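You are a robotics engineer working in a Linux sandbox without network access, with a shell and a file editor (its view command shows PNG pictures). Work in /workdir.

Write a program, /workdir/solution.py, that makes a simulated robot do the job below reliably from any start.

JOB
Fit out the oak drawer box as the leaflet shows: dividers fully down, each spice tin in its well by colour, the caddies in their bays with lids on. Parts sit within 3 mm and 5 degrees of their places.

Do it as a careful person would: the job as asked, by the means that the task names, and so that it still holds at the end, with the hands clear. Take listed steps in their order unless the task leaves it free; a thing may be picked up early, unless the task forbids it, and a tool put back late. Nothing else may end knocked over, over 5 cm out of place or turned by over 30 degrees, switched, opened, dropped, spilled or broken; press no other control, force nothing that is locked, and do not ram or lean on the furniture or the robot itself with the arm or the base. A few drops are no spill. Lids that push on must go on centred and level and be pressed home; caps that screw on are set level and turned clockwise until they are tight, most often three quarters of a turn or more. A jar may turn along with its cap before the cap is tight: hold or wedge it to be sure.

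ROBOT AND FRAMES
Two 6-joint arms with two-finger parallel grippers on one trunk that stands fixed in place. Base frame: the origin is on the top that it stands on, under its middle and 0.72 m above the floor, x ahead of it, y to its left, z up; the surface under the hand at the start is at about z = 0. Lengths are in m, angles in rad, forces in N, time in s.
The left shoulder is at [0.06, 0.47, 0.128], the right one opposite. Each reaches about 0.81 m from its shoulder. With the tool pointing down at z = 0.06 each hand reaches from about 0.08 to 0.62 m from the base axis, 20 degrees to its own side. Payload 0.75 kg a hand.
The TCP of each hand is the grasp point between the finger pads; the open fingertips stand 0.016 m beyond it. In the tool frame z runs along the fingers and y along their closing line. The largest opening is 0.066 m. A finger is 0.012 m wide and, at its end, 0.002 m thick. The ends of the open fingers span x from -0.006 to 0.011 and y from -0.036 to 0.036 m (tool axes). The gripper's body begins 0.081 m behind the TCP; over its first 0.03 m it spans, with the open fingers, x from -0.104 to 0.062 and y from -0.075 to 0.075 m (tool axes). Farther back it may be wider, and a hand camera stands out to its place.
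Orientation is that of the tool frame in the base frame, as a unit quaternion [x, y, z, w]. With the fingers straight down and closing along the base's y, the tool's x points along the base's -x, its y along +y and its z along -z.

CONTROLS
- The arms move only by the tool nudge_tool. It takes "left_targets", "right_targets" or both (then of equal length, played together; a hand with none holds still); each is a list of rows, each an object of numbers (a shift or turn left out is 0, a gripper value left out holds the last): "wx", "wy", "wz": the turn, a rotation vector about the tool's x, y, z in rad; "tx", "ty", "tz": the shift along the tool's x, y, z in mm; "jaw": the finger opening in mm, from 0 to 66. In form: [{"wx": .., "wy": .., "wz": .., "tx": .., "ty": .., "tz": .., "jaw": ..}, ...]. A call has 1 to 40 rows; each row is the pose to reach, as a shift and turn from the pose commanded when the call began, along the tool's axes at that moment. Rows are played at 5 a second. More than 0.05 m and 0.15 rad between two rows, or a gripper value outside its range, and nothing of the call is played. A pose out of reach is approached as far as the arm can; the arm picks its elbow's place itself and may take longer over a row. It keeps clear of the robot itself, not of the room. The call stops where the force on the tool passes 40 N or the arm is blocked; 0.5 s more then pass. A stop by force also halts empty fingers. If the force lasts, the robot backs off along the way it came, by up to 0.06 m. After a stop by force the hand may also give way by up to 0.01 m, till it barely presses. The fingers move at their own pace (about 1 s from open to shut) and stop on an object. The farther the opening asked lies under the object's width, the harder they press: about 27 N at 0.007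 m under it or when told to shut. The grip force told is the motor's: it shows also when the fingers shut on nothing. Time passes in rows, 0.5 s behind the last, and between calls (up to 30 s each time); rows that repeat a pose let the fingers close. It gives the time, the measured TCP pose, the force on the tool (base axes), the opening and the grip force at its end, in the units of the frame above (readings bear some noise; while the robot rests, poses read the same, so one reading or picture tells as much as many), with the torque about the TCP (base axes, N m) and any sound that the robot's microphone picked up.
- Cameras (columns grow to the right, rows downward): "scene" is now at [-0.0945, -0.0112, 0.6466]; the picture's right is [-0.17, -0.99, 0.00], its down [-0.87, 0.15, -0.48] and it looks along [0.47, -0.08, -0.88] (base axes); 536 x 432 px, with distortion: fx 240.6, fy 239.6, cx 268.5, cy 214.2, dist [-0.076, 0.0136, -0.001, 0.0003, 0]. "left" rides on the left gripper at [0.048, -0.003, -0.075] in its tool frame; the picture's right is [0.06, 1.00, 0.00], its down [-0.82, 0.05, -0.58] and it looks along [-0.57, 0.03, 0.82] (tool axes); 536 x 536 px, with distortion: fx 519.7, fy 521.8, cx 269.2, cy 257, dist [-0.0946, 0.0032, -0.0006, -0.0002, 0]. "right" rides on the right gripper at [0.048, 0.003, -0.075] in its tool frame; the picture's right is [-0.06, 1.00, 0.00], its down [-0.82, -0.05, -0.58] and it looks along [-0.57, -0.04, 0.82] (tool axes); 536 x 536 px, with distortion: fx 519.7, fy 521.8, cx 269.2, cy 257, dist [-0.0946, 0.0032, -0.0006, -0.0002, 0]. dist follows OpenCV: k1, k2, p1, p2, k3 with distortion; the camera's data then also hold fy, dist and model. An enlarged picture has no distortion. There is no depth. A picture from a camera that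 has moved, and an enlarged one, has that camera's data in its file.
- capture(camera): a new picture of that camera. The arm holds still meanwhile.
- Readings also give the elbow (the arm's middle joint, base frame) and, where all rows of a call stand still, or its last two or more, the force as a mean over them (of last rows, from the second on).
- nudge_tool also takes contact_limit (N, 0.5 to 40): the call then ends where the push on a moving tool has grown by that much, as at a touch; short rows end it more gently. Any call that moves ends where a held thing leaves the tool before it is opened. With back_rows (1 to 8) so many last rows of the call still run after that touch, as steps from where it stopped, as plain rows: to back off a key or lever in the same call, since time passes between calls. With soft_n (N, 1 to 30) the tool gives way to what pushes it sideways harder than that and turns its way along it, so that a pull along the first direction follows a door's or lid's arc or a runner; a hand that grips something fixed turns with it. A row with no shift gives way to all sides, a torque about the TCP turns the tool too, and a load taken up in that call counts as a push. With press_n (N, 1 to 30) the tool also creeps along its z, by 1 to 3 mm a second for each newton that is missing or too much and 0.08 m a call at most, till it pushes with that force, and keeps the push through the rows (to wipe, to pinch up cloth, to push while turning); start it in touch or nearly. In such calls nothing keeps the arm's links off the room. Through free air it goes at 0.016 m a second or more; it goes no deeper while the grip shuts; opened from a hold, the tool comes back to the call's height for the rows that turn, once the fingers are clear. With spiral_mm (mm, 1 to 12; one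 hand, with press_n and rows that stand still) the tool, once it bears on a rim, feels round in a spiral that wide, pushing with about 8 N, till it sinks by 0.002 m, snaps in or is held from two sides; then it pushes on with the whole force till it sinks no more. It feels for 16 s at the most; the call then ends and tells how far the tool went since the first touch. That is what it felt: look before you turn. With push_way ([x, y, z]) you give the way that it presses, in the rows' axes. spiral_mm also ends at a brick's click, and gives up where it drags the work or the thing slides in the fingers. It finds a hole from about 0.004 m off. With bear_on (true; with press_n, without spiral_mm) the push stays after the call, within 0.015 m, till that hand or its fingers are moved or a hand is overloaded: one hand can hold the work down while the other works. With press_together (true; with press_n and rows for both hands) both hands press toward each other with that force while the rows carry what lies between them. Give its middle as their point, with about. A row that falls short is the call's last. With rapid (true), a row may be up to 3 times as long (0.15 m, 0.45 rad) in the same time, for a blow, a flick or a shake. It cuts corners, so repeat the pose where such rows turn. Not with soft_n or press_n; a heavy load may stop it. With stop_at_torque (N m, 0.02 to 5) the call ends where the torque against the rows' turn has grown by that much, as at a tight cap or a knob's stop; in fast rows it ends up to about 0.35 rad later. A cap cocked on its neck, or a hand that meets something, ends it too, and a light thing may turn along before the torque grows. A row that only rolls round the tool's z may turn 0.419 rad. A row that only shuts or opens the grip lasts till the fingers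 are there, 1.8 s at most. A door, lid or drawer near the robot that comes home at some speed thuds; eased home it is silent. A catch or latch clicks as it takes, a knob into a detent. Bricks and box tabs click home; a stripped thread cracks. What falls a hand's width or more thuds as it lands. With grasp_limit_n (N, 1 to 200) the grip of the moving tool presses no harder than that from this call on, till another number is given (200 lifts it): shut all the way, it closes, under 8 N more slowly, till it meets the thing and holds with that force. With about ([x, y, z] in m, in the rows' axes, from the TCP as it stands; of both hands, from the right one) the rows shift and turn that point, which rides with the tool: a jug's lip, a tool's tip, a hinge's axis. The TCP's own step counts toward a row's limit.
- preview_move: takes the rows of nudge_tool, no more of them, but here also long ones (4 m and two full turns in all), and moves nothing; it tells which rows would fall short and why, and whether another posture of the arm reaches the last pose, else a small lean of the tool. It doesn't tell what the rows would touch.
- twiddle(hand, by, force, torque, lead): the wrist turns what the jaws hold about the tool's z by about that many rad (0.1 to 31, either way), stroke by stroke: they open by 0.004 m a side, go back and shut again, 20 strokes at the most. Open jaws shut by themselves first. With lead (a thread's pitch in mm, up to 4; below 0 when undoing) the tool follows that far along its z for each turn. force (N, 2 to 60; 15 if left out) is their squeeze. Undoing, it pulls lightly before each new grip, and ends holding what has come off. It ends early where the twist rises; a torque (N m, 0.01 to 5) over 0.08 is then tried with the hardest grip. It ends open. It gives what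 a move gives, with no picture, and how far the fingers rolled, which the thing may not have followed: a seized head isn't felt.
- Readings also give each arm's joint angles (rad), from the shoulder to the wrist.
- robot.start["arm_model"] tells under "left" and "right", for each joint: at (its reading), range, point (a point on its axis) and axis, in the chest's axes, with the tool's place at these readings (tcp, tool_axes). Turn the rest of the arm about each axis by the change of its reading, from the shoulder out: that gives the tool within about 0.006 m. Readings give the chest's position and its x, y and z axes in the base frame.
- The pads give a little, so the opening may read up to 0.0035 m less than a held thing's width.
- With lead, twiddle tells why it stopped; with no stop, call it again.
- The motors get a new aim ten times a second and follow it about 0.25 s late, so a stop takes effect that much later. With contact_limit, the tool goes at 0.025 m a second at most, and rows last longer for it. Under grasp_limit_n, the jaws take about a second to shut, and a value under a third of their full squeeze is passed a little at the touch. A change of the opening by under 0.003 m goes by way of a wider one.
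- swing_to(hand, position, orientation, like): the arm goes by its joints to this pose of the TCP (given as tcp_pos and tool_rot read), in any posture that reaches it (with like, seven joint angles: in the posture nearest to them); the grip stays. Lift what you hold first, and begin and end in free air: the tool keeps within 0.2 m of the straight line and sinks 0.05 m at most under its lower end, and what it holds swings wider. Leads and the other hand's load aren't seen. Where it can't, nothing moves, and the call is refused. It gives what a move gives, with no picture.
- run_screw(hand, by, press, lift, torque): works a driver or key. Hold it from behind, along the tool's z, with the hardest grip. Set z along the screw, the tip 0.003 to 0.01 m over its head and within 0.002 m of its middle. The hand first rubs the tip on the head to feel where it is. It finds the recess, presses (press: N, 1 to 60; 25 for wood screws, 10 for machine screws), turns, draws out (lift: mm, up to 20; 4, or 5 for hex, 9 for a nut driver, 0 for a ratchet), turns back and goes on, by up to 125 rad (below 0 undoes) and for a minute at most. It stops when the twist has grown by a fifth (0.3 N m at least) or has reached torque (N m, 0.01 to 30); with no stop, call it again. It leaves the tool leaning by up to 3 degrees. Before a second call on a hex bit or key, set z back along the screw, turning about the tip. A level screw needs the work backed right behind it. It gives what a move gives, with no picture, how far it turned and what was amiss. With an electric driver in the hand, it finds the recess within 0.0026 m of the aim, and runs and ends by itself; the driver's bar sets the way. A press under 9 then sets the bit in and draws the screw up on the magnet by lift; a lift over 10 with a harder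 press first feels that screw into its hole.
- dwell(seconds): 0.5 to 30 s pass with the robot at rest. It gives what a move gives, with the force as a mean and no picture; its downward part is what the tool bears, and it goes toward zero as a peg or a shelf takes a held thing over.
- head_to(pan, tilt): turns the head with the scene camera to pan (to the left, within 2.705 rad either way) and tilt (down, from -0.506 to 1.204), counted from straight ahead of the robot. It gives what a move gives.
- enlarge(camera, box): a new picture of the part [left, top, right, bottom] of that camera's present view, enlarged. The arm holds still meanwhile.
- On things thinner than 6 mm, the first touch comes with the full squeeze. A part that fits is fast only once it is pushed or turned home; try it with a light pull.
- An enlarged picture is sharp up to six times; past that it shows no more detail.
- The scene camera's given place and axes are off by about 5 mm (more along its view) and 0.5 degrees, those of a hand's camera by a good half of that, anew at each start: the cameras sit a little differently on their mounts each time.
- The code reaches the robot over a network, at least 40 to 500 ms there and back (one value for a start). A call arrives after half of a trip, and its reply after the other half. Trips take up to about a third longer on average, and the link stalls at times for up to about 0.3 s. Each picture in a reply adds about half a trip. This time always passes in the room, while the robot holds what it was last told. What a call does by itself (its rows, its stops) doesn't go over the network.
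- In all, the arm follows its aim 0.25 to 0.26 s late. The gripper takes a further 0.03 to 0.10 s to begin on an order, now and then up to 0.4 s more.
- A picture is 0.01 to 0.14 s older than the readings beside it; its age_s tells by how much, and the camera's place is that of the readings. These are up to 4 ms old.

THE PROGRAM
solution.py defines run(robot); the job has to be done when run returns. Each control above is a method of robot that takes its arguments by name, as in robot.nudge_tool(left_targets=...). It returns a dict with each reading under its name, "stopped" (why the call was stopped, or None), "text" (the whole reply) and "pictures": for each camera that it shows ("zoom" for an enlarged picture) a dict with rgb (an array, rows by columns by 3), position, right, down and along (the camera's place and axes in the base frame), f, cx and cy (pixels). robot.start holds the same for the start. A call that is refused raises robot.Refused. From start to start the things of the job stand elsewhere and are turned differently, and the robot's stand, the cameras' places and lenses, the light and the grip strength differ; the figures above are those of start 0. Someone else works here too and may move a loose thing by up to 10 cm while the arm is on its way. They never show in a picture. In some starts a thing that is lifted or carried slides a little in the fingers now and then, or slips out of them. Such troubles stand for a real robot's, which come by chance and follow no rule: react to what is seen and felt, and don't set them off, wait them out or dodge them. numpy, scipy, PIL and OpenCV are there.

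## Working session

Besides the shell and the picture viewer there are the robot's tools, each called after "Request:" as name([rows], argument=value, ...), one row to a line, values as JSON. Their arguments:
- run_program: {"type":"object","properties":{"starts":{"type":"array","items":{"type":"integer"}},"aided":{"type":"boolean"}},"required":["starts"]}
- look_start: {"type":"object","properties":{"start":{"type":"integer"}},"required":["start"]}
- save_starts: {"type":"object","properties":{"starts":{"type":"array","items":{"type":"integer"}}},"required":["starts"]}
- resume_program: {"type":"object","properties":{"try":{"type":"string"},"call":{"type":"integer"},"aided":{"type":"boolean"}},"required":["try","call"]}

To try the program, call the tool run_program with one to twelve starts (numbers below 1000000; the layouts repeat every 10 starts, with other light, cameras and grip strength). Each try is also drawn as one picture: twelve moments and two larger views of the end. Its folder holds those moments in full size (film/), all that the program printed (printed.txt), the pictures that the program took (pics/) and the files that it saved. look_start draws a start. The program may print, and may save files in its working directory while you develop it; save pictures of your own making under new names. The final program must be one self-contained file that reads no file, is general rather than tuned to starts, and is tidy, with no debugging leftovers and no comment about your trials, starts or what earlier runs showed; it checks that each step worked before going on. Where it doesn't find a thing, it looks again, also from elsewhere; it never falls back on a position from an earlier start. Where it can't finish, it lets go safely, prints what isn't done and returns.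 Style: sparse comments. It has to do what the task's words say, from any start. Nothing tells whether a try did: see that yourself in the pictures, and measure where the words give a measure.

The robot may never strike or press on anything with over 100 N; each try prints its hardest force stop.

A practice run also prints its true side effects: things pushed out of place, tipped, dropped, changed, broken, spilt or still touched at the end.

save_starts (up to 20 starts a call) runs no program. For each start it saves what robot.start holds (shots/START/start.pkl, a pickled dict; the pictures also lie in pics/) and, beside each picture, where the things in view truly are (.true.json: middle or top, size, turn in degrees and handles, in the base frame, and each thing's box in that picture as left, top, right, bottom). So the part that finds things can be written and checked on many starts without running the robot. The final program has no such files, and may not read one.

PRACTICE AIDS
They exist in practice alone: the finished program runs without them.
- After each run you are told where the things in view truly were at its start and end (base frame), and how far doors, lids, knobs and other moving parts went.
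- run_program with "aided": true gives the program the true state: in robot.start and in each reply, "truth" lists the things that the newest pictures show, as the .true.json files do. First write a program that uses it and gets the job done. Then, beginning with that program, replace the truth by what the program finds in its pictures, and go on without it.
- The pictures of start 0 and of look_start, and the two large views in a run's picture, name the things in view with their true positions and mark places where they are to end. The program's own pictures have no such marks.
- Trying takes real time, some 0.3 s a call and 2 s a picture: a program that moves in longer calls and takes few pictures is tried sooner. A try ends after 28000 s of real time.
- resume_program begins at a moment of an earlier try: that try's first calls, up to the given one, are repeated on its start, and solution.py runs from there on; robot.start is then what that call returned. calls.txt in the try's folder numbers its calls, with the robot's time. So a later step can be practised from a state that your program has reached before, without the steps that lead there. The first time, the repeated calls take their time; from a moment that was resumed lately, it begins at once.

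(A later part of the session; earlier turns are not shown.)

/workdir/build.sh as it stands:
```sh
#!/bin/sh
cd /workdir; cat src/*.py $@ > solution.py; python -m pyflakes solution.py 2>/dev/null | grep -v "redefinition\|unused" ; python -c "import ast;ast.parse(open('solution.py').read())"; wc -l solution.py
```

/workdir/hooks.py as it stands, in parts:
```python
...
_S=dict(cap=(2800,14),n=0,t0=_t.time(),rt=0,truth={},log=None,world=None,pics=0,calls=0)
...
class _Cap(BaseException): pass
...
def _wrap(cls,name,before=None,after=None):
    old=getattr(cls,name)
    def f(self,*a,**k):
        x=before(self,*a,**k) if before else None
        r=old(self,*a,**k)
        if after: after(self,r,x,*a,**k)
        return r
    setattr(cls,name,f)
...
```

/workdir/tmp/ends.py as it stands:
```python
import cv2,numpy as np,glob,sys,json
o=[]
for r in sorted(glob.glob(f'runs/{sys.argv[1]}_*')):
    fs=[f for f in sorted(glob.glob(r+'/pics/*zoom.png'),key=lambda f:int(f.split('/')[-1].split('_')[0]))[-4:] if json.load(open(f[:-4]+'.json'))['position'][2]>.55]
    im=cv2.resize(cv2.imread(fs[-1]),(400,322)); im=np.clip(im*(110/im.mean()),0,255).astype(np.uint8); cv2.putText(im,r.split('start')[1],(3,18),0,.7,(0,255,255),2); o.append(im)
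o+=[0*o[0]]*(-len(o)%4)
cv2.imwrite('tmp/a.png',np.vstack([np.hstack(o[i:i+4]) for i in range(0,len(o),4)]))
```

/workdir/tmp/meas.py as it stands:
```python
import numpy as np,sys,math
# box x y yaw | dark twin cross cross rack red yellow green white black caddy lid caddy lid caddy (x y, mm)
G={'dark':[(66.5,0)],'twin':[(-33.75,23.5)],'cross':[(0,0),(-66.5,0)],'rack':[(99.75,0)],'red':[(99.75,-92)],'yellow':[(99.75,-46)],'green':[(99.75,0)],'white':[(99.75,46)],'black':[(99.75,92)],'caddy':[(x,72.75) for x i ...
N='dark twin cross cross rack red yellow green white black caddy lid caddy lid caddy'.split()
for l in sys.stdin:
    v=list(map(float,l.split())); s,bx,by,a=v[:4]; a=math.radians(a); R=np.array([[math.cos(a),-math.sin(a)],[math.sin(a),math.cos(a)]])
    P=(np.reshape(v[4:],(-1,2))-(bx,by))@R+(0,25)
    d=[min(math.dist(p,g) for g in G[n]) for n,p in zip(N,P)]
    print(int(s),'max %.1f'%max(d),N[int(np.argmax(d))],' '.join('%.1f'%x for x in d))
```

```bash
cd /workdir && export OMP_NUM_THREADS=1 && head -2 tmp/end030.txt; cat tmp/meas2.py; cat > tmp/end035.txt <<'EOF'
420 354 -122 -89 330 -189 351 -88 329 -122 328 -55 331 -221 239 -224 285 -222 331 -222 377 -221 422 -221 403 -153 401 -21 401 -21 402 -86 402 -86
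421 271 -119 -96 239 -182 273 -86 246 -117 253 -51 236 -215 144 -206 190 -209 236 -216 281 -221 327 -226 330 -24 330 -24 322 -92 323 -92 315 -157
422 306 -14 -87 285 -81 302 20 280 -16 276 51 287 -113 196 -119 241 -117 286 -114 333 -112 378 -108 356 -45 347 90 347 89 352 23 351 22
423 342 -33 -92 315 -98 342 1 318 -31 320 35 314 -131 222 -128 268 -130 315 -131 360 -132 405 -135 389 -67 389 -68 392 0 391 0 394 66
424 314 -133 -1 380 -160 280 -134 313 -159 247 -157 414 -160 411 -252 412 -205 413 -161 415 -114 416 -68 282 -85 349 -85 216 -85 282 -84 349 -85
425 302 -105 -170 233 -92 335 -97 364 -69 298 -80 201 -96 184 -6 192 -52 201 -97 209 -141 216 -187 410 -134 345 -146 278 -157 411 -134 345 -146
426 266 -120 -90 240 -186 264 -86 241 -119 241 -54 241 -218 149 -219 195 -218 241 -218 287 -218 331 -219 314 -152 314 -18 314 -19 314 -151 314 -86
427 337 -98 -92 309 -163 337 -65 312 -98 314 -31 308 -196 216 -193 262 -194 308 -196 353 -198 400 -201 390 0 386 -67 386 -68 384 -133 384 -133
428 349 -123 174 285 -91 383 -124 418 -104 351 -98 253 -88 262 5 258 -41 253 -88 248 -133 243 -180 312 -166 444 -180 379 -173 379 -173 444 -180
429 282 -8 -77 273 -79 273 24 258 -14 243 51 281 -111 192 -133 236 -121 281 -112 326 -100 370 -90 321 36 336 -29 337 -29 321 36 306 100
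EOF
python tmp/meas.py < tmp/end035.txt; python tmp/meas2.py < tmp/end035.txt; python tmp/ends.py 035; cat tmp/t80.out
```

```text
200 354 -122 -89 330 -189 352 -88 329 -122 328 -56 331 -221 240 -221 286 -221 332 -221 379 -221 424 -220 402 -155 401 -23 401 -22 402 -88 402 -87
201 271 -119 -96 239 -182 273 -85 246 -116 253 -50 236 -214 144 -205 190 -209 236 -213 282 -220 327 -225 329 -25 316 -156 322 -91 330 -25 316 -156
src=open('tmp/meas.py').read(); exec(src[:src.index('for l in')])
D=[]
for l in sys.stdin:
    v=list(map(float,l.split())); s,bx,by,a=v[:4]; a=math.radians(a); R=np.array([[math.cos(a),-math.sin(a)],[math.sin(a),math.cos(a)]])
    P=(np.reshape(v[4:],(-1,2))-(bx,by))@R+(0,25)
    D.append([p-min(G[n],key=lambda g:math.dist(p,g)) for n,p in zip(N,P)])
D=np.array(D)
for i,n in enumerate(N): print(n,D[:,i].mean(0).round(1),D[:,i].std(0).round(1))
print('tin-rack',np.linalg.norm(D[:,5:10]-D[:,4:5],axis=2).max(1).round(1))
420 max 2.1 lid 0.2 1.0 0.4 1.0 1.2 0.3 1.0 0.3 0.5 0.9 1.6 1.1 1.1 2.1 2.1
421 max 1.8 yellow 0.6 0.7 0.6 0.8 0.7 0.2 1.8 0.5 0.8 0.8 1.3 1.3 1.1 1.5 0.1
422 max 2.4 lid 0.9 0.8 1.2 1.6 2.1 1.8 0.8 1.0 1.0 2.1 0.6 2.4 1.7 1.3 1.0
423 max 1.8 caddy 0.7 0.4 1.5 0.9 0.9 0.7 0.5 1.7 1.5 0.5 1.0 0.5 1.8 1.4 1.3
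424 max 1.7 caddy 0.8 0.2 1.2 0.2 0.7 0.7 0.9 1.3 0.9 1.1 0.5 1.2 1.7 0.8 1.2
425 max 2.6 lid 0.8 0.7 0.9 0.5 2.3 1.2 0.7 1.7 2.6 1.4 1.6 2.0 0.9 2.6 2.0
426 max 2.3 lid 1.1 0.6 1.0 0.5 1.8 0.8 1.8 1.8 1.8 2.1 1.3 2.3 1.3 2.3 0.8
427 max 1.8 caddy 0.9 0.8 0.9 0.5 1.0 0.8 1.3 1.0 1.6 1.1 1.8 0.6 1.6 0.5 0.5
428 max 2.2 caddy 0.5 1.1 1.1 0.6 0.7 1.2 1.2 0.7 0.6 0.8 1.5 1.2 2.2 2.2 1.2
429 max 2.2 red 0.7 0.6 0.5 0.4 0.9 2.2 0.8 1.5 1.2 0.3 0.9 0.7 1.2 0.9 0.1
dark [-0.2 -0.2] [0.5 0.5]
twin [ 0.  -0.3] [0.4 0.5]
cross [-0.2 -0.2] [0.7 0.6]
cross [ 0.  -0.1] [0.5 0.5]
rack [-0.8  0.1] [0.8 0.6]
red [-0.2  0. ] [0.8 0.9]
yellow [-0.8  0.1] [0.6 0.6]
green [-0.5  0. ] [0.9 0.7]
white [-0.5 -0.2] [0.9 0.9]
black [-0.1 -0.4] [0.9 0.7]
caddy [-0.7  0.3] [0.7 0.8]
lid [-0.7  0.2] [1.  0.8]
caddy [-0.3 -0.1] [1.1 1. ]
lid [-1.1  0.2] [1.1 0.6]
caddy [-0.6  0.1] [0.8 0.6]
tin-rack [1.9 1.5 1.6 1.2 1.6 1.6 2.2 1.8 1.6 1.5]
layout 20
  box [ 360. -113.    2.] -102
layout 21
  box [ 316. -136.    2.] -79
layout 22
  box [331.   7.   2.] -9
layout 23
  box [346. -12.   2.] 169
layout 24
  box [ 329. -121.    2.] 180
    yellow tin in right  {('base', 'held'): 12} [ 125. -340.   54.] [235. -45. 132.]
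layout 25
  box [ 342. -121.    2.] 86
    black tin in right  {('base', 'held'): 12} [ 108. -333.   54.] [288. -23. 132.]
layout 26
  box [ 322. -135.    2.] 180
    caddy 2 stop left !0.11,0.08 {} [440. 315.  67.] [100. -80.  84.]
    caddy 3 stop left !0.07,0.07 {} [275. 293.  66.] [105. -77.  84.]
layout 27
  box [ 354. -106.    2.] 79
layout 28
  box [ 348. -128.    2.] -93
layout 29
  box [278. -14.   2.] 1
    caddy 2 stop right !0.10,0.08 {} [540. -42.  66.] [ 82. 107.  83.]
layout 20
  box [ 323. -112.    2.] 103
layout 21
  box [ 349. -128.    2.] 84
layout 22
  box [325.  -8.   2.] 183
layout 23
  box [295. -21.   2.] 12
layout 24
  box [ 348. -106.    2.] 184
    yellow tin in right  {('base', 'held'): 12} [ 125. -340.   54.] [249. -36. 132.]
layout 25
  box [322. -87.   2.] -8
    black tin in right  {('base', 'held'): 12} [ 108. -333.   54.] [423. -39. 132.]
layout 26
  box [ 269. -140.    2.] 83
    yellow tin in right  {('base', 'held'): 14} [ 199. -518.   60.] [356. -56. 132.]
layout 27
  box [ 333. -112.    2.] 85
layout 28
  box [265. -98.   2.] 83
layout 29
  box [266. -15.   2.] 168
```

View /workdir/tmp/a.png

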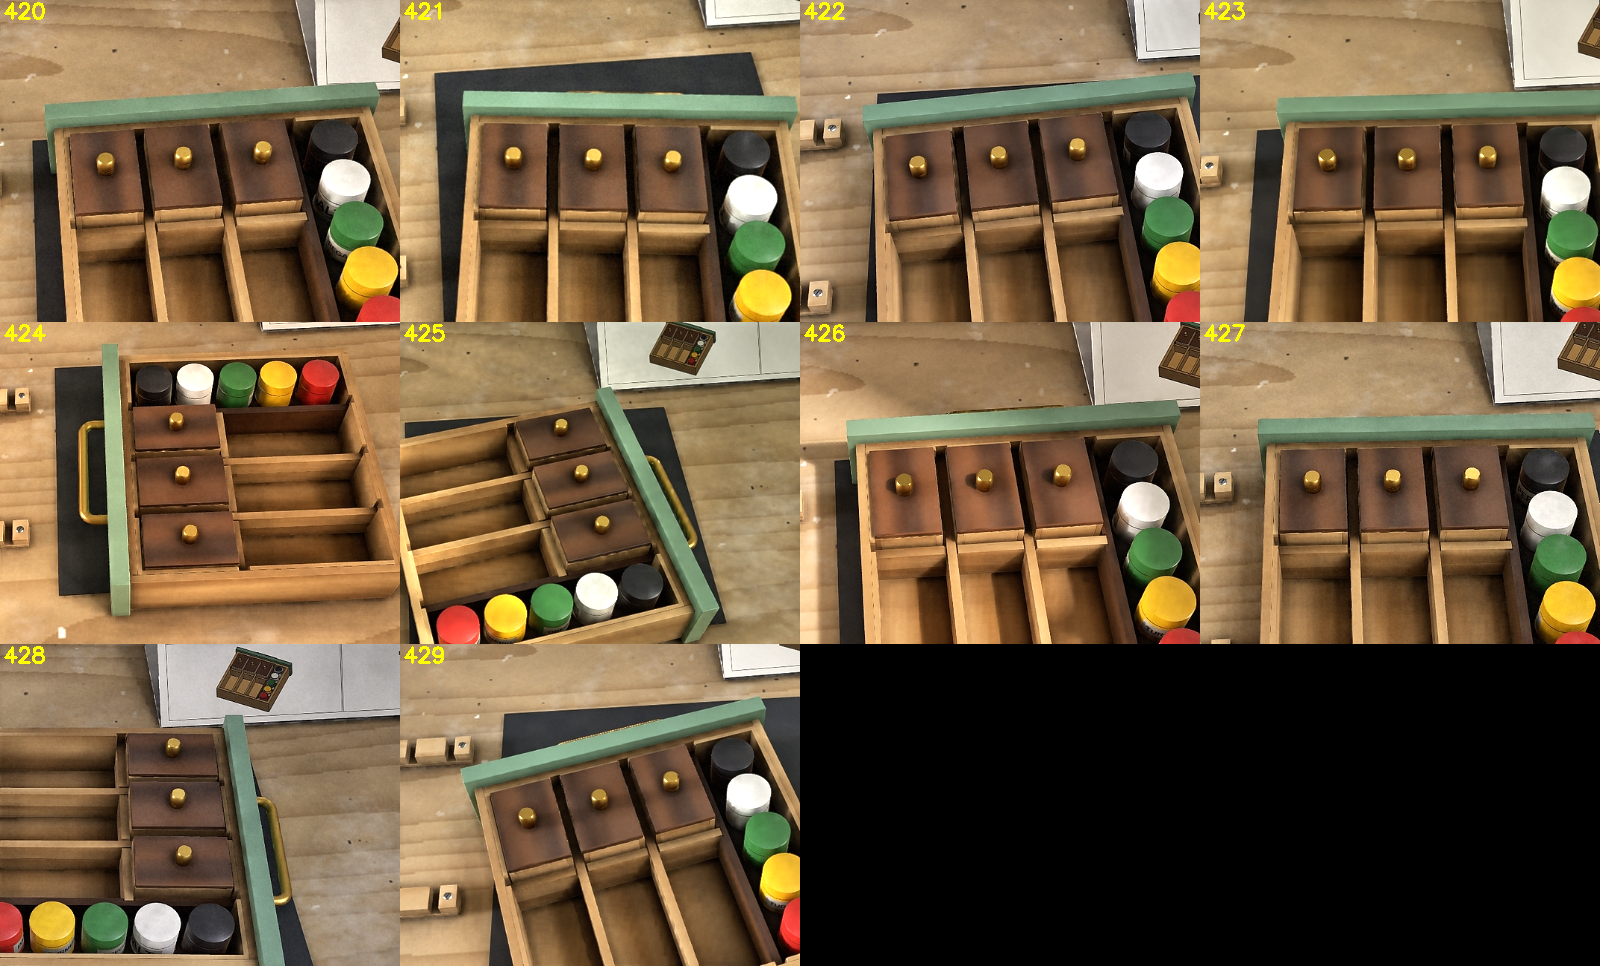

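```bash
cd /workdir && cat hooks.py until.py lg.sh; ls runs/035_start426/pics | wc -l; ls runs/035_start426/pics | sed -n 1,140p | grep -v json | tr '\n' ' '; sed -n 50,110p runs/035_start426/calls.txt | tr '\n' ';'
```

```text
def from_quat(q):
    q = np.asarray(q, float) / np.linalg.norm(q)
    s = np.linalg.norm(q[:3])
    return rot(q[:3] / max(s, 1e-12) * 2 * math.atan2(s, q[3]))




# ======================= development hooks
import time as _t, pickle as _pk, os as _os, traceback as _tb, copy as _cp
np.set_printoptions(precision=1,suppress=True,linewidth=220)
_S=dict(cap=(2800,14),n=0,t0=_t.time(),rt=0,truth={},log=None,world=None,pics=0,calls=0)
def LOG(*a):
    if _S['log'] is None: _S['log']=open('log.txt','w')
    print(f"{_S['calls']:4d}",*a,file=_S['log'],flush=True)
def _f(v,k=1000,p=1): return '('+' '.join(f'{x*k:.{p}f}' for x in np.ravel(v))+')'
def _d(d): return _f(d[:3])+_f(d[3:],1/DEG)
class _Cap(BaseException): pass
class _Rec:
    def __init__(s,r): s.r=r; s.start=r.start; s.Refused=r.Refused
    def __getattr__(s,n):
        def f(**k):
            r=getattr(s.r,n)(**k); _S['calls']+=1; _S['rt']=r.get('time_s',_S['rt']); _S['pics']+=len(r.get('pictures') or ())
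            if _t.time()-_S['t0']>_S['cap'][0] or _S.get('tr',0)>_S['cap'][1]: raise _Cap('dev cap')
            if 'out of reach' in r['text']: LOG('SHORT',[l for l in r['text'].split('\n') if 'out of reach' in l][0][-110:])
            if 'time_s' in r and 'left_ft_force' in r: _S['last']=r
            if r.get('truth'): _S['truth']=r['truth']
            if r.get('stopped'): LOG('STOPPED',r['stopped'])
            for l in r['text'].split('\n'):
                if any(w in l.lower() for w in('sound','heard','click','thud','microph')): LOG('SOUND',l[:150])
            return r
        return f
def _wrap(cls,name,before=None,after=None):
    old=getattr(cls,name)
    def f(self,*a,**k):
        x=before(self,*a,**k) if before else None
        r=old(self,*a,**k)
        if after: after(self,r,x,*a,**k)
        return r
    setattr(cls,name,f)
def _overlay(f):
    ims=[]
    for v,(pic,_) in enumerate(f.views):
        im=np.zeros((536,536,3),np.uint8); im[:pic.height]=pic.rgb
        uv=f.uv+f.normal*(f.J@(f.u-f.origin))[:,None]
        for p,ok,n in zip(uv[f.view==v],f.agrees[f.view==v],f.names[f.view==v]):
            cv2.circle(im,tuple(np.rint(p).astype(int).tolist()),1,((0,255,0) if n in f.unknowns and n!='box' else (0,200,255)) if ok else (255,0,255),-1)
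        ims.append(im)
    im=np.hstack(ims); cv2.putText(im,str(_S['n']),(3,16),0,.6,(255,255,0),2)
    cv2.imwrite(f"f{_S['n']:03d}.jpg",im[...,::-1],[1,88])
def _state(w):
    return dict(things={t.name:(t.parent and t.parent.name,t.local,t.done,t.host and t.host.name,t.seat,t.origin) for t in w.things()},arms={a.name:{k:_cp.deepcopy(getattr(a,k)) for k in('q','width','error','slack','camera')} for a in w.arms},tint=w.tint,head=w.head.cam)
def _pic(p): return dict(png=cv2.imencode('.jpg',p.rgb,[1,97])[1],cam=p.cam,focal=p.focal,centre=p.centre,dist=p.dist,tint=p.tint,carrier=p.carrier and p.carrier.name)
def _fit(w,f,t0,views,spreads,effort=1,**k):
    if len(views)==1 and not views[0].carrier and views[0].focal[0]<620 or _S.get('quiet'): return
    _S['n']+=1
    _pk.dump((_state(w),[_pic(v) for v in views],{x.name:s for x,s in spreads.items()},effort,_S['truth']),open(f"f{_S['n']:03d}.pkl",'wb'))
    if f is None: LOG('   fit',_S['n'],'NONE'); return
    _overlay(f)
    o=[]
    for n,u in f.unknowns.items():
        d=gap(f.poses[n],u.T)
        o.append(n[:5]+(_d(d) if n!='box' else _f(d[:2])+_f(d[5:],1/DEG))+(''if n in('left','right') else '['+' '.join('%d:%.0f'%(f.support(n,v)[0],100*f.support(n,v)[1]) for v in range(len(views)))+' q%.0f]'%(100*f.quality(n))))
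    LOG('   fit',_S['n'],' '.join(o),'%.1fs'%(_t.time()-t0))
_wrap(World,'fit',lambda *a,**k:_t.time(),_fit)
def _follow(a,r,x,path,jaw=None,rest=2,anchor=False,**k):
    if rest and VERBOSE: LOG('   ',a.name[0],'MOVE' if anchor else 'move',len(path),'err',_d(gap(a.at(),path[-1])),'q',_f(a.q-a.joints(path[-1]),p=0),'F',_f(_S['last'][a.name+'_ft_force'],1,0),'w%.1f'%(a.width*1e3))
_wrap(Arm,'follow',None,_follow)
_wrap(Arm,'grip',None,lambda a,r,x,jaw,*k:LOG('   ',a.name[0],'grip %.1f -> %.1f  %.0fN'%(jaw*1e3,a.width*1e3,_S['last'][a.name+'_grip_force'])))
def _gs(hold):
    a,g=hold; tip=apply(g.T,[PAD_X,0,TIP])*1e3; return f"{a.name[0].upper()}({tip[0]:.0f},{tip[1]:.0f},{tip[2]:.0f}|{math.degrees(math.asin(g.T[2,0])):.0f})"
_wrap(Planner,'plan',lambda s,*a:_t.time(),lambda s,r,t0,*a:LOG('PLAN',s.thing.name,_gs(r.first),'' if r.meeting is None else _f(r.meeting[:3,3],p=0)+'%.0f '%(yaw_of(r.meeting)/DEG)+_gs(r.last),'' if r.stop is None else 'STOP'+_f(r.stop[:3,3],p=0),'cost %.1f %.1fs'%(r.cost,_t.time()-t0),'real %.0f robot %.0f'%(_t.time()-_S['t0'],_S['rt'])))
_wrap(Job,'recover',lambda j,thing,tr:_S.update(tr=_S.get('tr',0)+1) or LOG('TROUBLE',thing.name,repr(tr)[:120] if isinstance(tr,Trouble) else 'BUG('+''.join(_tb.format_exception(tr)),[_f(a.at()[:3,3],p=0) for a in j.world.arms]))
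_wrap(Job,'pass_stage',None,lambda j,r,x,arm,thing,st,v:LOG('  STAGE',st.gate,'%d'%v,'ok' if r else 'BLOCKED',_where(j,thing).split('est')[0]))
def _where(j,thing):
    if thing.seat is None or thing.local is None: return ''
    B_=inv(j.box.at()); s='off'+_d(gap(B_@thing.at(),B_@thing.ideal()))
    c=corners(thing.shape,thing.at()).mean(0); T=[t for t in _S['truth'] or () if np.linalg.norm(np.array(t['centre'])-c)<.02 and 'box' not in t['name']]; B=[t for t in _S['truth'] or () if 'box' in t['name']]
    if T and B:
        t=min(T,key=lambda t:np.linalg.norm(np.array(t['centre'])-c)); b=B[0]; G=shift(*b['centre'][:2],.002)@rz(b['yaw']*DEG)@shift(0,-.025)
        s+=' est-true'+_f(apply(B_,c)-apply(inv(G),t['centre']))
    return s
_wrap(Job,'measure',None,lambda j,r,x,arm,thing,*a,**k:LOG('  MEAS',_where(j,thing)))
_wrap(Job,'check',None,lambda j,r,x,things:[LOG('  CHECK',t.name,t.done,_where(j,t)) for t in things])
_wrap(Job,'go_home',None,lambda j,r,x,arm,thing:LOG('  STAGE 0 0,0','ok' if r else 'BLOCKED'))
_wrap(Job,'press',lambda j,t:LOG('PRESS',t.name))
_wrap(Planner,'stroking',None,lambda p,r,*a:LOG('PLAN STROKE',r[0].name,_f(r[2].point,p=0),_f(r[2].way,p=0),r[2].depth))
def _bp(w,r,x,thing,views,seeds,spread,*a):
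    _S['quiet']=False; LOG('  SEARCH',thing.name,len(seeds),_f(corners(thing.shape,thing.at()).mean(0),p=0),'q%.2f'%r); w.fit(views,{thing:spread(thing)},0)
_wrap(World,'best_pose',lambda *a:_S.update(quiet=True),_bp)
def _truth(w):
    o=[]
    for t in _S['truth'] or ():
        d=min(np.linalg.norm(corners(x.shape,x.at()).mean(0)-t['centre']) for x in w.things())
        if d>.016 and 'box' not in t['name']: o.append(t['name']+_f(t['centre'],p=0)+_f(t['foot_top_z'],p=0)+'%.0f'%(d*1e3))
    return ' UNEXPLAINED '+' '.join(o) if o else ''
_wrap(World,'refresh',None,lambda w,r,x,lost=None:LOG('REFRESH',lost and lost.local is not None and _d(gap(lost.at(),np.eye(4))),'missing',[t.name for t in w.parts if t.local is None],_truth(w)))
_wrap(World,'survey',None,lambda w,r,x:LOG('SURVEY',' '.join(t.name[:3]+_f(t.at()[:3,3],p=0) for t in w.things()),'fix',_d(gap(w.head_fix,np.eye(4))),_truth(w)))
VERBOSE=True
_run=run
def run(robot):
    try: _run(_Rec(robot))
    except (Exception,_Cap): LOG(_tb.format_exc()); print(_tb.format_exc()[-30:])
    print('real %.0f robot %.0f pics %d calls %d'%(_t.time()-_S['t0'],_S['rt'],_S['pics'],_S['calls']))
def _twu(w,r,x,thing,views): LOG('  WAYS',thing.name,[round(v) for _,v in thing.ways],'turned %.0f'%(apart(x,thing.local)[1]/DEG))
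_wrap(World,'tell_way_up',lambda w,t,v:t.local,_twu)
_wrap(Job,'wedged',None,lambda j,r,x,t:r and LOG('  STAGE W 0,0 BLOCKED'))
_wrap(Job,'complete',lambda j,t:(_ for _ in ()).throw(_Cap('enough')) if t.name=='black tin' else None)
#!/bin/sh
# lg.sh run from to [pattern]
awk -v a=$2 -v b=$3 '$1>=a && $1<=b' /workdir/runs/$1*/log.txt | grep -E "${4:-.}" | sed 's/  */ /g; s/-0\.0/0/g; s/\([( ]\)0\.0/\10/g' | cut -c1-${5:-200}
1058
000_left.png 000_right.png 000_scene.png 004_scene.png 005_zoom.png 006_zoom.png 007_zoom.png 008_zoom.png 009_zoom.png 011_zoom.png 012_zoom.png 013_zoom.png 014_zoom.png 015_zoom.png 016_zoom.png 018_zoom.png 019_zoom.png 020_zoom.png 021_zoom.png 022_zoom.png 026_left.png 030_left.png 034_left.png 039_left.png 043_right.png 047_right.png 051_right.png 056_right.png 059_scene.png 064_right.png 074_right.png 075_zoom.png 076_zoom.png 082_right.png 083_zoom.png 084_zoom.png 088_right.png 089_zoom.png 090_zoom.png 095_right.png 096_zoom.png 097_zoom.png 099_right.png 1000_zoom.png 1001_zoom.png 1002_zoom.png 1003_scene.png 1006_left.png 100_zoom.png 1013_left.png 1014_zoom.png 1015_zoom.png 101_zoom.png 1025_left.png 1026_zoom.png 1027_zoom.png 1033_zoom.png 1034_zoom.png 1035_zoom.png 1036_scene.png 1039_left.png 1046_left.png 1047_zoom.png 1048_zoom.png 1055_scene.png 1059_right.png 1067_right.png 1068_zoom.png 1069_zoom.png 106_right.png 50 99.3 s nudge_tool;51 100.4 s swing_to;52 100.8 s capture;53 103.4 s nudge_tool;54 105.2 s nudge_tool;55 107.4 s nudge_tool;56 109.4 s nudge_tool;57 115.5 s nudge_tool;58 116.6 s swing_to;59 117.0 s capture;60 117.6 s enlarge;61 118.2 s enlarge;62 120.8 s nudge_tool;63 124.3 s nudge_tool;64 126.0 s nudge_tool;65 127.7 s nudge_tool;66 128.1 s capture;67 128.7 s enlarge;68 129.3 s enlarge;69 132.4 s nudge_tool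;70 134.1 s nudge_tool;71 134.6 s capture;72 135.2 s enlarge;73 135.9 s enlarge;74 138.4 s nudge_tool;75 141.9 s nudge_tool;76 143.6 s nudge_tool;77 144.0 s capture;78 144.6 s enlarge;79 145.2 s enlarge;80 148.2 s nudge_tool;81 148.6 s capture;82 149.2 s enlarge;83 149.7 s enlarge;84 152.2 s nudge_tool;85 155.7 s nudge_tool;86 157.4 s nudge_tool;87 157.8 s capture;88 158.4 s enlarge;89 159.0 s enlarge;90 162.2 s nudge_tool;91 163.9 s nudge_tool;92 164.4 s capture;93 165.0 s enlarge;94 165.6 s enlarge;95 168.0 s nudge_tool;96 171.5 s nudge_tool;97 173.2 s nudge_tool;98 174.9 s nudge_tool;99 175.3 s capture;100 175.9 s enlarge;101 176.7 s enlarge;102 179.4 s nudge_tool;103 181.1 s nudge_tool;104 181.5 s capture;105 182.1 s enlarge;106 182.7 s enlarge;107 185.2 s nudge_tool;108 188.7 s nudge_tool;109 190.4 s nudge_tool;110 190.8 s capture;
```

View /workdir/runs/035_start426/film.png

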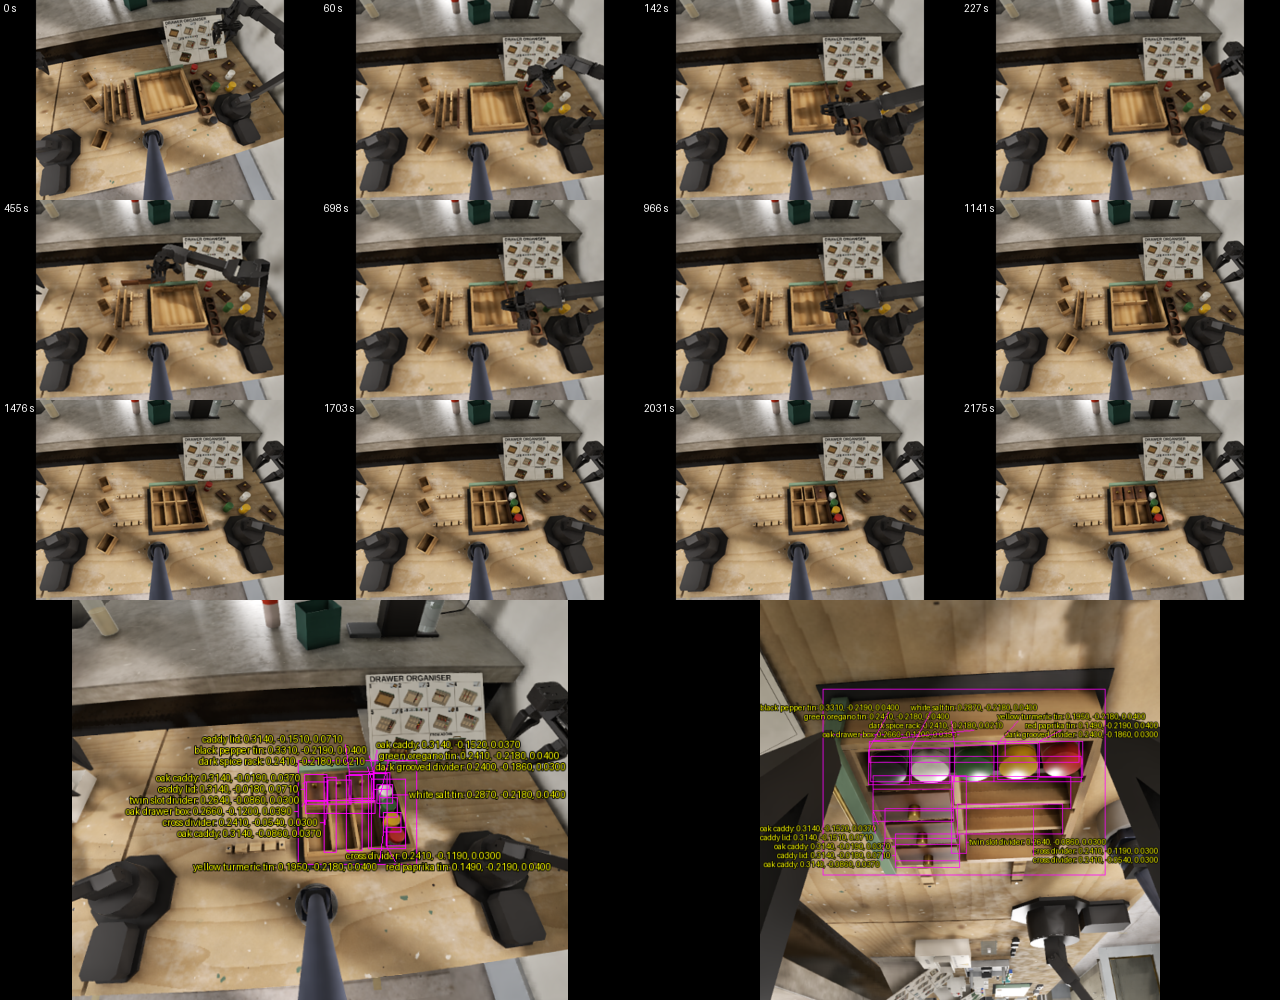

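```bash
cd /workdir && cat > until1.py <<'EOF'
_wrap(Job,'complete',lambda j,t:(_ for _ in ()).throw(_Cap('enough')) if t.name=='twin divider' else None)
_S['cap']=(1500,2)
EOF
./build.sh hooks.py until1.py
```

```text
2664 solution.py
```

Request:
run_program(starts=[426,209], aided=true)

```text
start 426: the program ran to its end; ended at 406 s after 226 calls; force stops 0; side effects: none; picture: runs/036_start426/film.png
truly, at the start (base frame, m): oak drawer box middle [0.265, -0.12, 0.039], turned -90.0 degrees; dark grooved divider middle [0.255, 0.095, 0.026], turned -90.0 degrees; twin slot divider middle [0.255, 0.135, 0.026], turned 0.0 degrees; cross divider middle [0.255, 0.215, 0.026], turned -90.0 degrees; cross divider middle [0.255, 0.175, 0.026], turned -90.0 degrees; dark spice rack middle [0.18, -0.324, 0.011], turned -94.0 degrees; red paprika tin middle [0.368, -0.344, 0.03], turned -88.0 degrees; yellow turmeric tin middle [0.191, -0.516, 0.03], turned 123.0 degrees; green oregano tin middle [0.21, -0.42, 0.03], turned 9.0 degrees; white salt tin middle [0.273, -0.557, 0.03], turned 149.0 degrees; black pepper tin middle [0.018, -0.315, 0.03], turned 109.0 degrees; oak caddy middle [0.059, 0.246, 0.027], turned -118.0 degrees; caddy lid middle [0.305, -0.436, 0.013], turned -59.0 degrees; oak caddy middle [0.44, 0.315, 0.027], turned -66.0 degrees; caddy lid middle [0.37, -0.608, 0.013], turned -158.0 degrees; oak caddy middle [0.27, 0.29, 0.027], turned 119.0 degrees
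truly, at the end (base frame, m): oak drawer box middle [0.307, -0.084, 0.039], turned -93.0 degrees; dark grooved divider middle [0.279, -0.149, 0.03], turned -93.0 degrees; twin slot divider middle [0.255, 0.135, 0.026], turned 0.0 degrees; cross divider middle [0.255, 0.215, 0.026], turned -90.0 degrees; cross divider middle [0.255, 0.175, 0.026], turned -90.0 degrees; dark spice rack middle [0.18, -0.324, 0.011], turned -94.0 degrees; red paprika tin middle [0.368, -0.344, 0.03], turned -88.0 degrees; yellow turmeric tin middle [0.191, -0.516, 0.03], turned 123.0 degrees; green oregano tin middle [0.21, -0.42, 0.03], turned 9.0 degrees; white salt tin middle [0.273, -0.557, 0.03], turned 149.0 degrees; black pepper tin middle [0.018, -0.315, 0.03], turned 109.0 degrees; oak caddy middle [0.059, 0.246, 0.027], turned -118.0 degrees; caddy lid middle [0.305, -0.436, 0.013], turned -59.0 degrees; oak caddy middle [0.44, 0.315, 0.027], turned -66.0 degrees; caddy lid middle [0.37, -0.608, 0.013], turned -158.0 degrees; oak caddy middle [0.27, 0.29, 0.027], turned 119.0 degrees
dark divider: the fingers met something
dark divider: it did not go in
None)
<run_path>._Cap: enough

real 387 robot 404 pics 113 calls 226

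start 209: the program ran to its end; ended at 223 s after 149 calls; force stops 0; side effects: none; picture: runs/036_start209/film.png
truly, at the start (base frame, m): oak drawer box middle [0.282, -0.008, 0.039], turned -77.0 degrees; dark grooved divider middle [0.355, 0.195, 0.026], turned -90.0 degrees; twin slot divider middle [0.355, 0.235, 0.026], turned 0.0 degrees; cross divider middle [0.355, 0.315, 0.026], turned -90.0 degrees; cross divider middle [0.355, 0.275, 0.026], turned -90.0 degrees; dark spice rack middle [0.231, -0.243, 0.011], turned -87.0 degrees; red paprika tin middle [0.427, -0.317, 0.03], turned 14.0 degrees; yellow turmeric tin middle [0.221, -0.328, 0.03], turned 180.0 degrees; green oregano tin middle [0.359, -0.364, 0.03], turned -95.0 degrees; white salt tin middle [0.259, -0.402, 0.03], turned -87.0 degrees; black pepper tin middle [0.281, -0.329, 0.03], turned -92.0 degrees; oak caddy middle [0.479, 0.551, 0.027], turned 1.0 degrees; caddy lid middle [0.466, -0.419, 0.013], turned -89.0 degrees; oak caddy middle [0.559, -0.024, 0.027], turned -46.0 degrees; caddy lid middle [0.343, -0.547, 0.013], turned -137.0 degrees; oak caddy middle [0.251, 0.524, 0.027], turned 177.0 degrees
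truly, at the end (base frame, m): oak drawer box middle [0.282, -0.008, 0.039], turned -77.0 degrees; dark grooved divider middle [0.274, -0.078, 0.03], turned -77.0 degrees; twin slot divider middle [0.355, 0.235, 0.026], turned 0.0 degrees; cross divider middle [0.355, 0.315, 0.026], turned -90.0 degrees; cross divider middle [0.355, 0.275, 0.026], turned -90.0 degrees; dark spice rack middle [0.231, -0.243, 0.011], turned -87.0 degrees; red paprika tin middle [0.427, -0.317, 0.03], turned 14.0 degrees; yellow turmeric tin middle [0.221, -0.328, 0.03], turned 180.0 degrees; green oregano tin middle [0.359, -0.364, 0.03], turned -95.0 degrees; white salt tin middle [0.259, -0.402, 0.03], turned -87.0 degrees; black pepper tin middle [0.281, -0.329, 0.03], turned -92.0 degrees; oak caddy middle [0.479, 0.551, 0.027], turned 1.0 degrees; caddy lid middle [0.466, -0.419, 0.013], turned -89.0 degrees; oak caddy middle [0.559, -0.024, 0.027], turned -46.0 degrees; caddy lid middle [0.343, -0.547, 0.013], turned -137.0 degrees; oak caddy middle [0.251, 0.524, 0.027], turned 177.0 degrees
None)
<run_path>._Cap: enough

real 217 robot 222 pics 72 calls 149
```

```bash
cd /workdir && ./build.sh; ./lg.sh 036_start426 0 135 "." 230
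```

```text
2553 solution.py
 9 fit 1 black(0.3 0.1 -0.2)(0 0 0)[80:79 q53] 0s
 10 fit 2 white(-0.5 0.8 0)(0 0 0)[69:75 q63] 0s
 11 fit 3 green(0.1 -0.9 -0.1)(0 0 0)[70:96 q66] 0s
 12 fit 4 yello(-0.5 0 0)(0 0 0)[72:81 q63] 0s
 13 fit 5 red t(-0.3 0 0)(0 0 0)[63:87 q65] 0s
 14 fit 6 rack(0.2 -0.5 -0.6)(0 0 0)[318:93 q68] 0s
 15 fit 7 caddy(0.1 0.1 -0.1)(0 0 0.3)[192:92 q66] 0s
 16 fit 8 caddy(-0.2 -0.1 0)(0 0 0.1)[189:92 q70] 0s
 17 fit 9 caddy(-0.1 -0.2 0)(0 0 0.5)[171:88 q63] 0s
 18 fit 10 lid 1(0.7 0 -0.2)(0 0 0)[119:96 q63] 0s
 19 fit 11 lid 1(0 -0.4 -0.1)(0 0 -0.5)[124:94 q68] 0s
 20 fit 12 lid 1(0.5 -0.1 -0.1)(0 0 0.8)[104:90 q61] 0s
 20 SURVEY box(240 -124 2) sta(256 151 0) dar(256 91 6) twi(256 131 6) cro(256 171 6) cro(256 211 6) rac(181 -328 -1) bla(18 -319 -0) whi(272 -560 -0) gre(209 -424 -0) yel(190 -519 -0) red(368 -348 -0) cad(442 311 -0) cad(271 286 
 22 l MOVE 36 err (-1.3 0 0.1)(0.2 0 0) q (-3 -0 -1 3 4 -5) F (-0 -0 -1) w66.1
 25 l MOVE 10 err (0.8 1.3 0.3)(0.3 0 0.1) q (2 -0 -1 1 6 0) F (-0 4 -1) w50.2
 28 l MOVE 13 err (0.3 0 0.4)(0.1 0 -0.1) q (2 -1 -2 -5 1 7) F (-0 0 0) w66.1
 30 l grip 0 -> 0 22N
 31 l move 26 err (-0.3 -0.7 0.1)(0 0.1 0) q (-2 -1 0 -1 1 -3) F (0 -1 -1) w0.0
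 32 l grip 66.0 -> 65.7 0N
 33 fit 13 left(0 -7.9 -0.7)(-0.3 -1.5 -0.7) 0.2s
 33 fit 14 left(0.1 -0.1 -0.2)(-0.1 -0.2 0) 0.1s
 33 fit 15 left(0.6 0.7 -0.4)(0.1 0.1 -0.2) 0.1s
 33 fit 16 left(-2.5 -0.7 0)(0 -0.1 0.1) 0.1s
 35 r MOVE 23 err (1.1 1.4 -1.0)(-0.2 0.1 0.1) q (4 9 -5 -2 -2 1) F (0 1 -2) w66.1
 38 r MOVE 10 err (-0.2 0.1 -2.0)(0 0.1 0.1) q (-0 1 6 1 -7 -2) F (-1 0 -2) w50.2
 41 r MOVE 10 err (0.8 0.7 -0.8)(0 0.1 0) q (-4 3 0 1 -4 -4) F (1 0 -1) w66.1
 43 r grip 0 -> 0 24N
 44 r move 24 err (0 0.1 0.7)(0 -0.1 0) q (-1 -1 -2 1 1 0) F (-1 0 -2) w0.0
 45 r grip 66.0 -> 66.1 0N
 46 fit 17 right(-0.6 -1.6 1.9)(2.5 -0.9 0.8) 0.2s
 46 fit 18 right(-0.7 0.6 -0.6)(0 0.1 0.2) 0.1s
 46 fit 19 right(0.6 0.5 0.2)(-0.3 0.1 0.1) 0.1s
 46 fit 20 right(-0.4 -1.1 0.6)(0.1 -0.2 0) 0.1s
 47 r move 3 err (0.5 -0.6 -0.7)(0 0 -0.2) q (-3 2 1 0 -2 -1) F (-1 -0 -1) w66.1
 47 PLAN dark divider R(0,-28,15|30) cost 3.9 0.7s real 68 robot 87
 51 r MOVE 49 err (0.2 1.0 0.4)(0 -0.1 0) q (1 7 -14 -2 5 -3) F (1 8 1) w66.1
 52 fit 21 dark (-0.1 0.1 0.2)(0 0 0.1)[147:97 q76] right(0.6 1.1 0.5)(-0.7 0.1 0.1) twin (0.1 0 0)(0 0 0.1)[187:96 q70] cross(0.2 -0.5 -0.2)(0 0 0)[104:77 q52] cross(0 0 0)(0 0 0)[0:0 q0] 0.2s
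 53 r move 4 err (-0.5 -2.6 2.1)(0 -0.1 0) q (1 -17 27 -3 -9 6) F (-0 2 -0) w30.0
 54 r move 1 err (0.3 -0.5 3.6)(0.3 -0.1 0.2) q (-0 -12 12 -2 -6 -1) F (-0 6 0) w30.0
 55 r move 1 err (0.2 -1.0 3.1)(0.1 -0.1 0.1) q (-0 -10 8 -2 -1 -1) F (-1 -4 -1) w30.0
 56 r move 4 err (1.3 4.0 15.8)(1.5 -0.8 0.4) q (2 -21 -8 -11 0 -5) F (1 2 6) w29.3
 56 TROUBLE dark divider Trouble('the fingers met something') ['(240 468 268)', '(219 95 50)']
 58 r move 53 err (0.1 0 1.0)(-0.2 -0.3 0.1) q (2 -2 -2 -2 -1 -0) F (-1 0 -1) w30.0
 59 r grip 66.0 -> 66.1 0N
 63 fit 22 box(4.5 -1.3)(-2.5)[659:42 q19] 0.2s
 64 REFRESH None missing [] 
 64 PLAN dark divider L(0,64,15|10) (300 0 105)-40 R(0,-28,15|30) cost 7.9 3.0s real 98 robot 125
 67 l MOVE 36 err (-1.0 0.5 0.9)(0.1 0.3 0) q (1 -1 -1 -4 6 1) F (-2 3 -2) w65.7
 68 fit 23 dark (0.1 -0.5 0.1)(0 0 -0.1)[100:97 q75] left(0.4 0.3 0.2)(-0.2 -0.1 0.1) twin (0.5 -0.2 0.2)(0 0 -0.2)[119:94 q59] cross(-0.1 0.2 0)(0 0 0)[55:56 q44] cross(0 0 0)(0 0 0)[0:0 q0] 0.2s
 69 l move 5 err (1.0 -1.1 0.2)(0 0.2 0.1) q (2 6 -10 -3 7 -0) F (-0 -0 -1) w29.6
 70 l move 4 err (-0.4 0 2.0)(-0.1 0 -0.2) q (-1 -4 0 -0 3 2) F (-1 1 -1) w29.6
 71 l grip 0 -> 6.8 31N
 73 l MOVE 20 err (0.2 0 -0.6)(0.1 -0.1 -0.2) q (-0 2 -2 2 1 2) F (-1 1 -1) w6.8
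 75 r MOVE 33 err (0.1 0.4 -1.1)(0 -0.1 0.1) q (1 2 3 -3 -5 2) F (1 1 0) w66.1
 76 r move 6 err (0.2 -1.7 -1.4)(0.1 0 0.2) q (-3 -5 11 2 -9 -6) F (-1 -2 -2) w66.1
 79 fit 24 left(0.4 -0.2 0)(0.1 -0.1 0) right(0.5 -0.6 0.3)(0.2 -0.2 -0.1) dark (-0.2 -0.2 -0.1)(0 -0.1 -0.2)[167:96 90:69 128:100 q78] box(0.2 0.1)(0)[115:97 184:90 229:93 q73] 0.3s
 79 MEAS 
 80 r move 1 err (-1.1 -1.4 0.4)(-0.1 -0.1 0.1) q (2 -5 5 -3 1 1) F (-1 -2 -1) w30.0
 81 r move 5 err (-1.0 -1.2 0.2)(0.1 -0.2 0.1) q (2 -6 10 -5 -7 3) F (-0 -1 -1) w30.0
 82 r grip 0 -> 6.8 31N
 83 l grip 30.0 -> 30.0 0N
 85 l move 31 err (0.3 0 0.2)(0.1 -0.1 0.2) q (-2 -1 -1 1 -2 -4) F (-0 -0 1) w30.0
 86 l grip 66.0 -> 65.7 0N
 88 r MOVE 14 err (-0.6 0.8 2.6)(0.2 -0.2 0.2) q (3 -5 -3 -2 4 -1) F (-1 1 1) w6.8
 91 fit 25 right(0.3 -0.4 -0.1)(-0.1 0 0) left(-0.1 -0.6 -0.2)(0 0 0) dark (0 0.8 -0.5)(-1.0 0 -0.4)[132:98 50:86 148:93 q75] box(-0.1 0)(0)[67:100 418:93 473:92 q71] 0.3s
 91 MEAS off(-0.5 -2.2 76.0)(-2.1 -0.9 0.1) est-true(0.3 -0.8 0)
 92 r move 3 err (0.3 0.6 0.4)(0 -0.1 -0.3) q (0 2 -4 -1 4 4) F (-0 0 0) w6.8
 93 r move 10 err (1.3 0.5 2.5)(0.2 -0.3 0.3) q (-1 -4 -2 -4 0 -4) F (1 -1 -0) w6.8
 96 fit 26 right(0.2 -0.2 0.2)(0 0 0) left(-0.1 -0.1 -0.1)(0 0 0) dark (1.5 0.1 -0.8)(-0.1 2.8 0)[132:98 60:87 152:90 q73] box(0 -0.1)(0)[45:100 426:93 451:95 q72] 0.5s
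 96 MEAS off(-1.5 3.7 50.0)(2.0 0.2 0.2) est-true(-0.2 -0.4 0)
 96 STAGE 54 0 BLOCKED off(-1.5 3.7 50.0)(2.0 0.2 0.2) 
 97 r move 4 err (-2.0 -0.6 -1.4)(-0.1 0.2 0.1) q (4 -1 5 2 -2 2) F (0 0 0) w6.8
 98 r move 1 err (-0.5 -1.1 -1.7)(-0.1 0.2 0.1) q (-1 0 5 1 -3 -1) F (0 0 -0) w6.8
 99 r move 1 err (-0.3 -0.6 -1.3)(0 0.1 0.1) q (-0 0 4 -0 -4 1) F (-0 2 -1) w6.8
 102 fit 27 right(0 0.3 0)(0 0 0) left(0 0 0)(0 0 0) dark (0 0.1 -0.1)(-0.1 0.3 0)[132:98 50:86 152:89 q73] box(-0.1 0)(0)[38:100 405:91 454:93 q70] 0.5s
 102 MEAS off(0 -2.0 60.6)(-2.0 0 0) est-true(0 -0.8 -0.5)
 103 r move 2 err (-0.5 -0.3 -0.7)(0 -0.3 0) q (4 0 4 -7 -2 9) F (0 2 1) w6.8
 104 r move 10 err (-3.3 3.1 7.0)(0.8 0 0.1) q (10 -14 -9 8 11 -0) F (-8 -1 13) w6.8
 105 r move 1 err (-3.1 3.2 8.7)(1.1 -0.2 0) q (11 -18 -9 5 12 4) F (-8 -3 13) w6.8
 108 fit 28 right(0.2 0 -0.1)(0 0 0) left(-0.1 0.1 0)(0 0 0) dark (0.5 0.5 -0.5)(-0.9 0.7 0)[182:98 55:93 152:92 q76] box(0.1 0.1)(0)[53:100 423:93 443:94 q71] 0.5s
 108 MEAS off(-3.6 -1.6 53.6)(-0.2 0.4 -0.4) est-true(0.6 -0.8 -0.4)
 108 STAGE 54 1 BLOCKED off(-3.6 -1.6 53.6)(-0.2 0.4 -0.4) 
 109 r move 3 err (-0.3 -0.7 -1.1)(-0.1 -0.1 -0.1) q (2 1 4 -5 -1 7) F (-0 1 0) w6.8
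 112 fit 29 right(0.1 0.2 0.3)(-0.1 0 -0.2) left(0 0 -0.1)(0 0 0) dark (-0.3 0.2 -0.1)(-0.1 0.2 -0.2)[180:99 53:94 151:87 q75] box(0.1 0)(0)[62:98 400:90 452:92 q71] 0.5s
 112 MEAS off(0.3 -1.9 60.6)(-1.9 -0.3 -0.1) est-true(0.3 -0.7 -0.4)
 113 r move 2 err (-0.6 -0.4 -1.4)(-0.2 0.1 0) q (1 2 1 2 0 -1) F (0 1 -1) w6.8
 114 r move 10 err (-2.8 2.5 7.1)(0.9 0 -0.1) q (8 -15 -7 8 10 1) F (-8 -2 14) w6.8
 115 r move 1 err (-2.6 2.8 8.9)(1.1 -0.4 0.1) q (11 -20 -6 0 9 6) F (-7 -4 15) w6.8
 118 fit 30 right(-0.2 -0.3 -0.4)(0.1 0 0.1) left(-0.1 0 0)(0 0 0) dark (0.5 -0.1 -0.8)(0 0.7 0.3)[180:99 60:92 151:89 q74] box(-0.1 0.1)(0)[53:100 422:94 442:95 q73] 0.5s
 118 MEAS off(-3.7 -1.3 53.7)(0 1.3 -0.1) est-true(-0.2 -0.6 -0.3)
 118 STAGE 54 2 BLOCKED off(-3.7 -1.3 53.7)(0 1.3 -0.1) 
 119 r move 3 err (-0.2 -0.3 -0.4)(-0.4 -0.2 0) q (3 3 -1 -5 5 3) F (0 0 -0) w6.8
 122 fit 31 right(-0.1 0.2 0.3)(0 0 0) left(0.1 0 0.1)(0 0 0) dark (0.3 0.1 -0.1)(0 0.3 -0.3)[179:99 53:92 151:89 q76] box(0.1 0)(0)[40:98 402:91 456:92 q70] 0.3s
 122 MEAS off(0.8 -0.8 61.1)(-1.8 -0.3 0.4) est-true(0.8 -0.6 0.1)
 123 r move 2 err (-0.2 1.5 1.1)(0.2 0 0.3) q (1 -1 -4 2 -1 -6) F (0 1 0) w6.8
 124 r move 1 err (-0.2 0.4 0.5)(0 0.1 0) q (0 0 -3 2 3 -2) F (1 -1 0) w6.8
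 125 r move 10 err (-1.4 1.2 3.2)(0.5 0.1 -0.2) q (3 -7 -4 5 4 3) F (-4 -0 7) w6.8
 126 r move 1 err (-1.2 1.3 4.5)(0.8 -0.2 -0.3) q (4 -12 -1 1 1 9) F (-4 1 10) w6.8
 129 fit 32 right(-0.2 0.1 0)(0 0 0) left(-0.1 0.2 0)(0 0 0) dark (-1.3 0.1 0.6)(-0.2 -2.3 0.5)[180:98 53:98 148:89 q74] box(-0.1 0)(0)[52:100 412:90 455:94 q71] 0.6s
 129 MEAS off(-0.9 0.2 47.1)(-3.2 0.9 -0.7) est-true(0.6 -1.1 0.1)
 129 STAGE 54 3 BLOCKED off(-0.9 0.2 47.1)(-3.2 0.9 -0.7) 
 130 r move 4 err (0.7 -1.3 0.2)(-0.1 0.1 0) q (-4 -3 2 2 0 -6) F (-0 -1 0) w6.8
 131 r move 1 err (0.8 -0.7 0.4)(0.1 0 0) q (-3 -2 2 0 -2 -2) F (-0 -3 -0) w6.8
 134 fit 33 right(0.2 -0.2 -0.1)(0 0 0) left(0.1 -0.1 0)(0 0 0) dark (-0.2 -0.1 0)(0.2 -0.3 -0.5)[178:98 54:78 150:82 q72] box(0 0)(0)[62:98 407:92 451:92 q71] 0.5s
 134 MEAS off(-0.9 -1.7 61.3)(-2.5 0 0.6) est-true(0.2 -1.3 0.2)
 135 r move 2 err (0.7 -1.2 -1.0)(-0.2 0.2 -0.2) q (-4 2 0 4 2 -4) F (0 -0 1) w6.8
```

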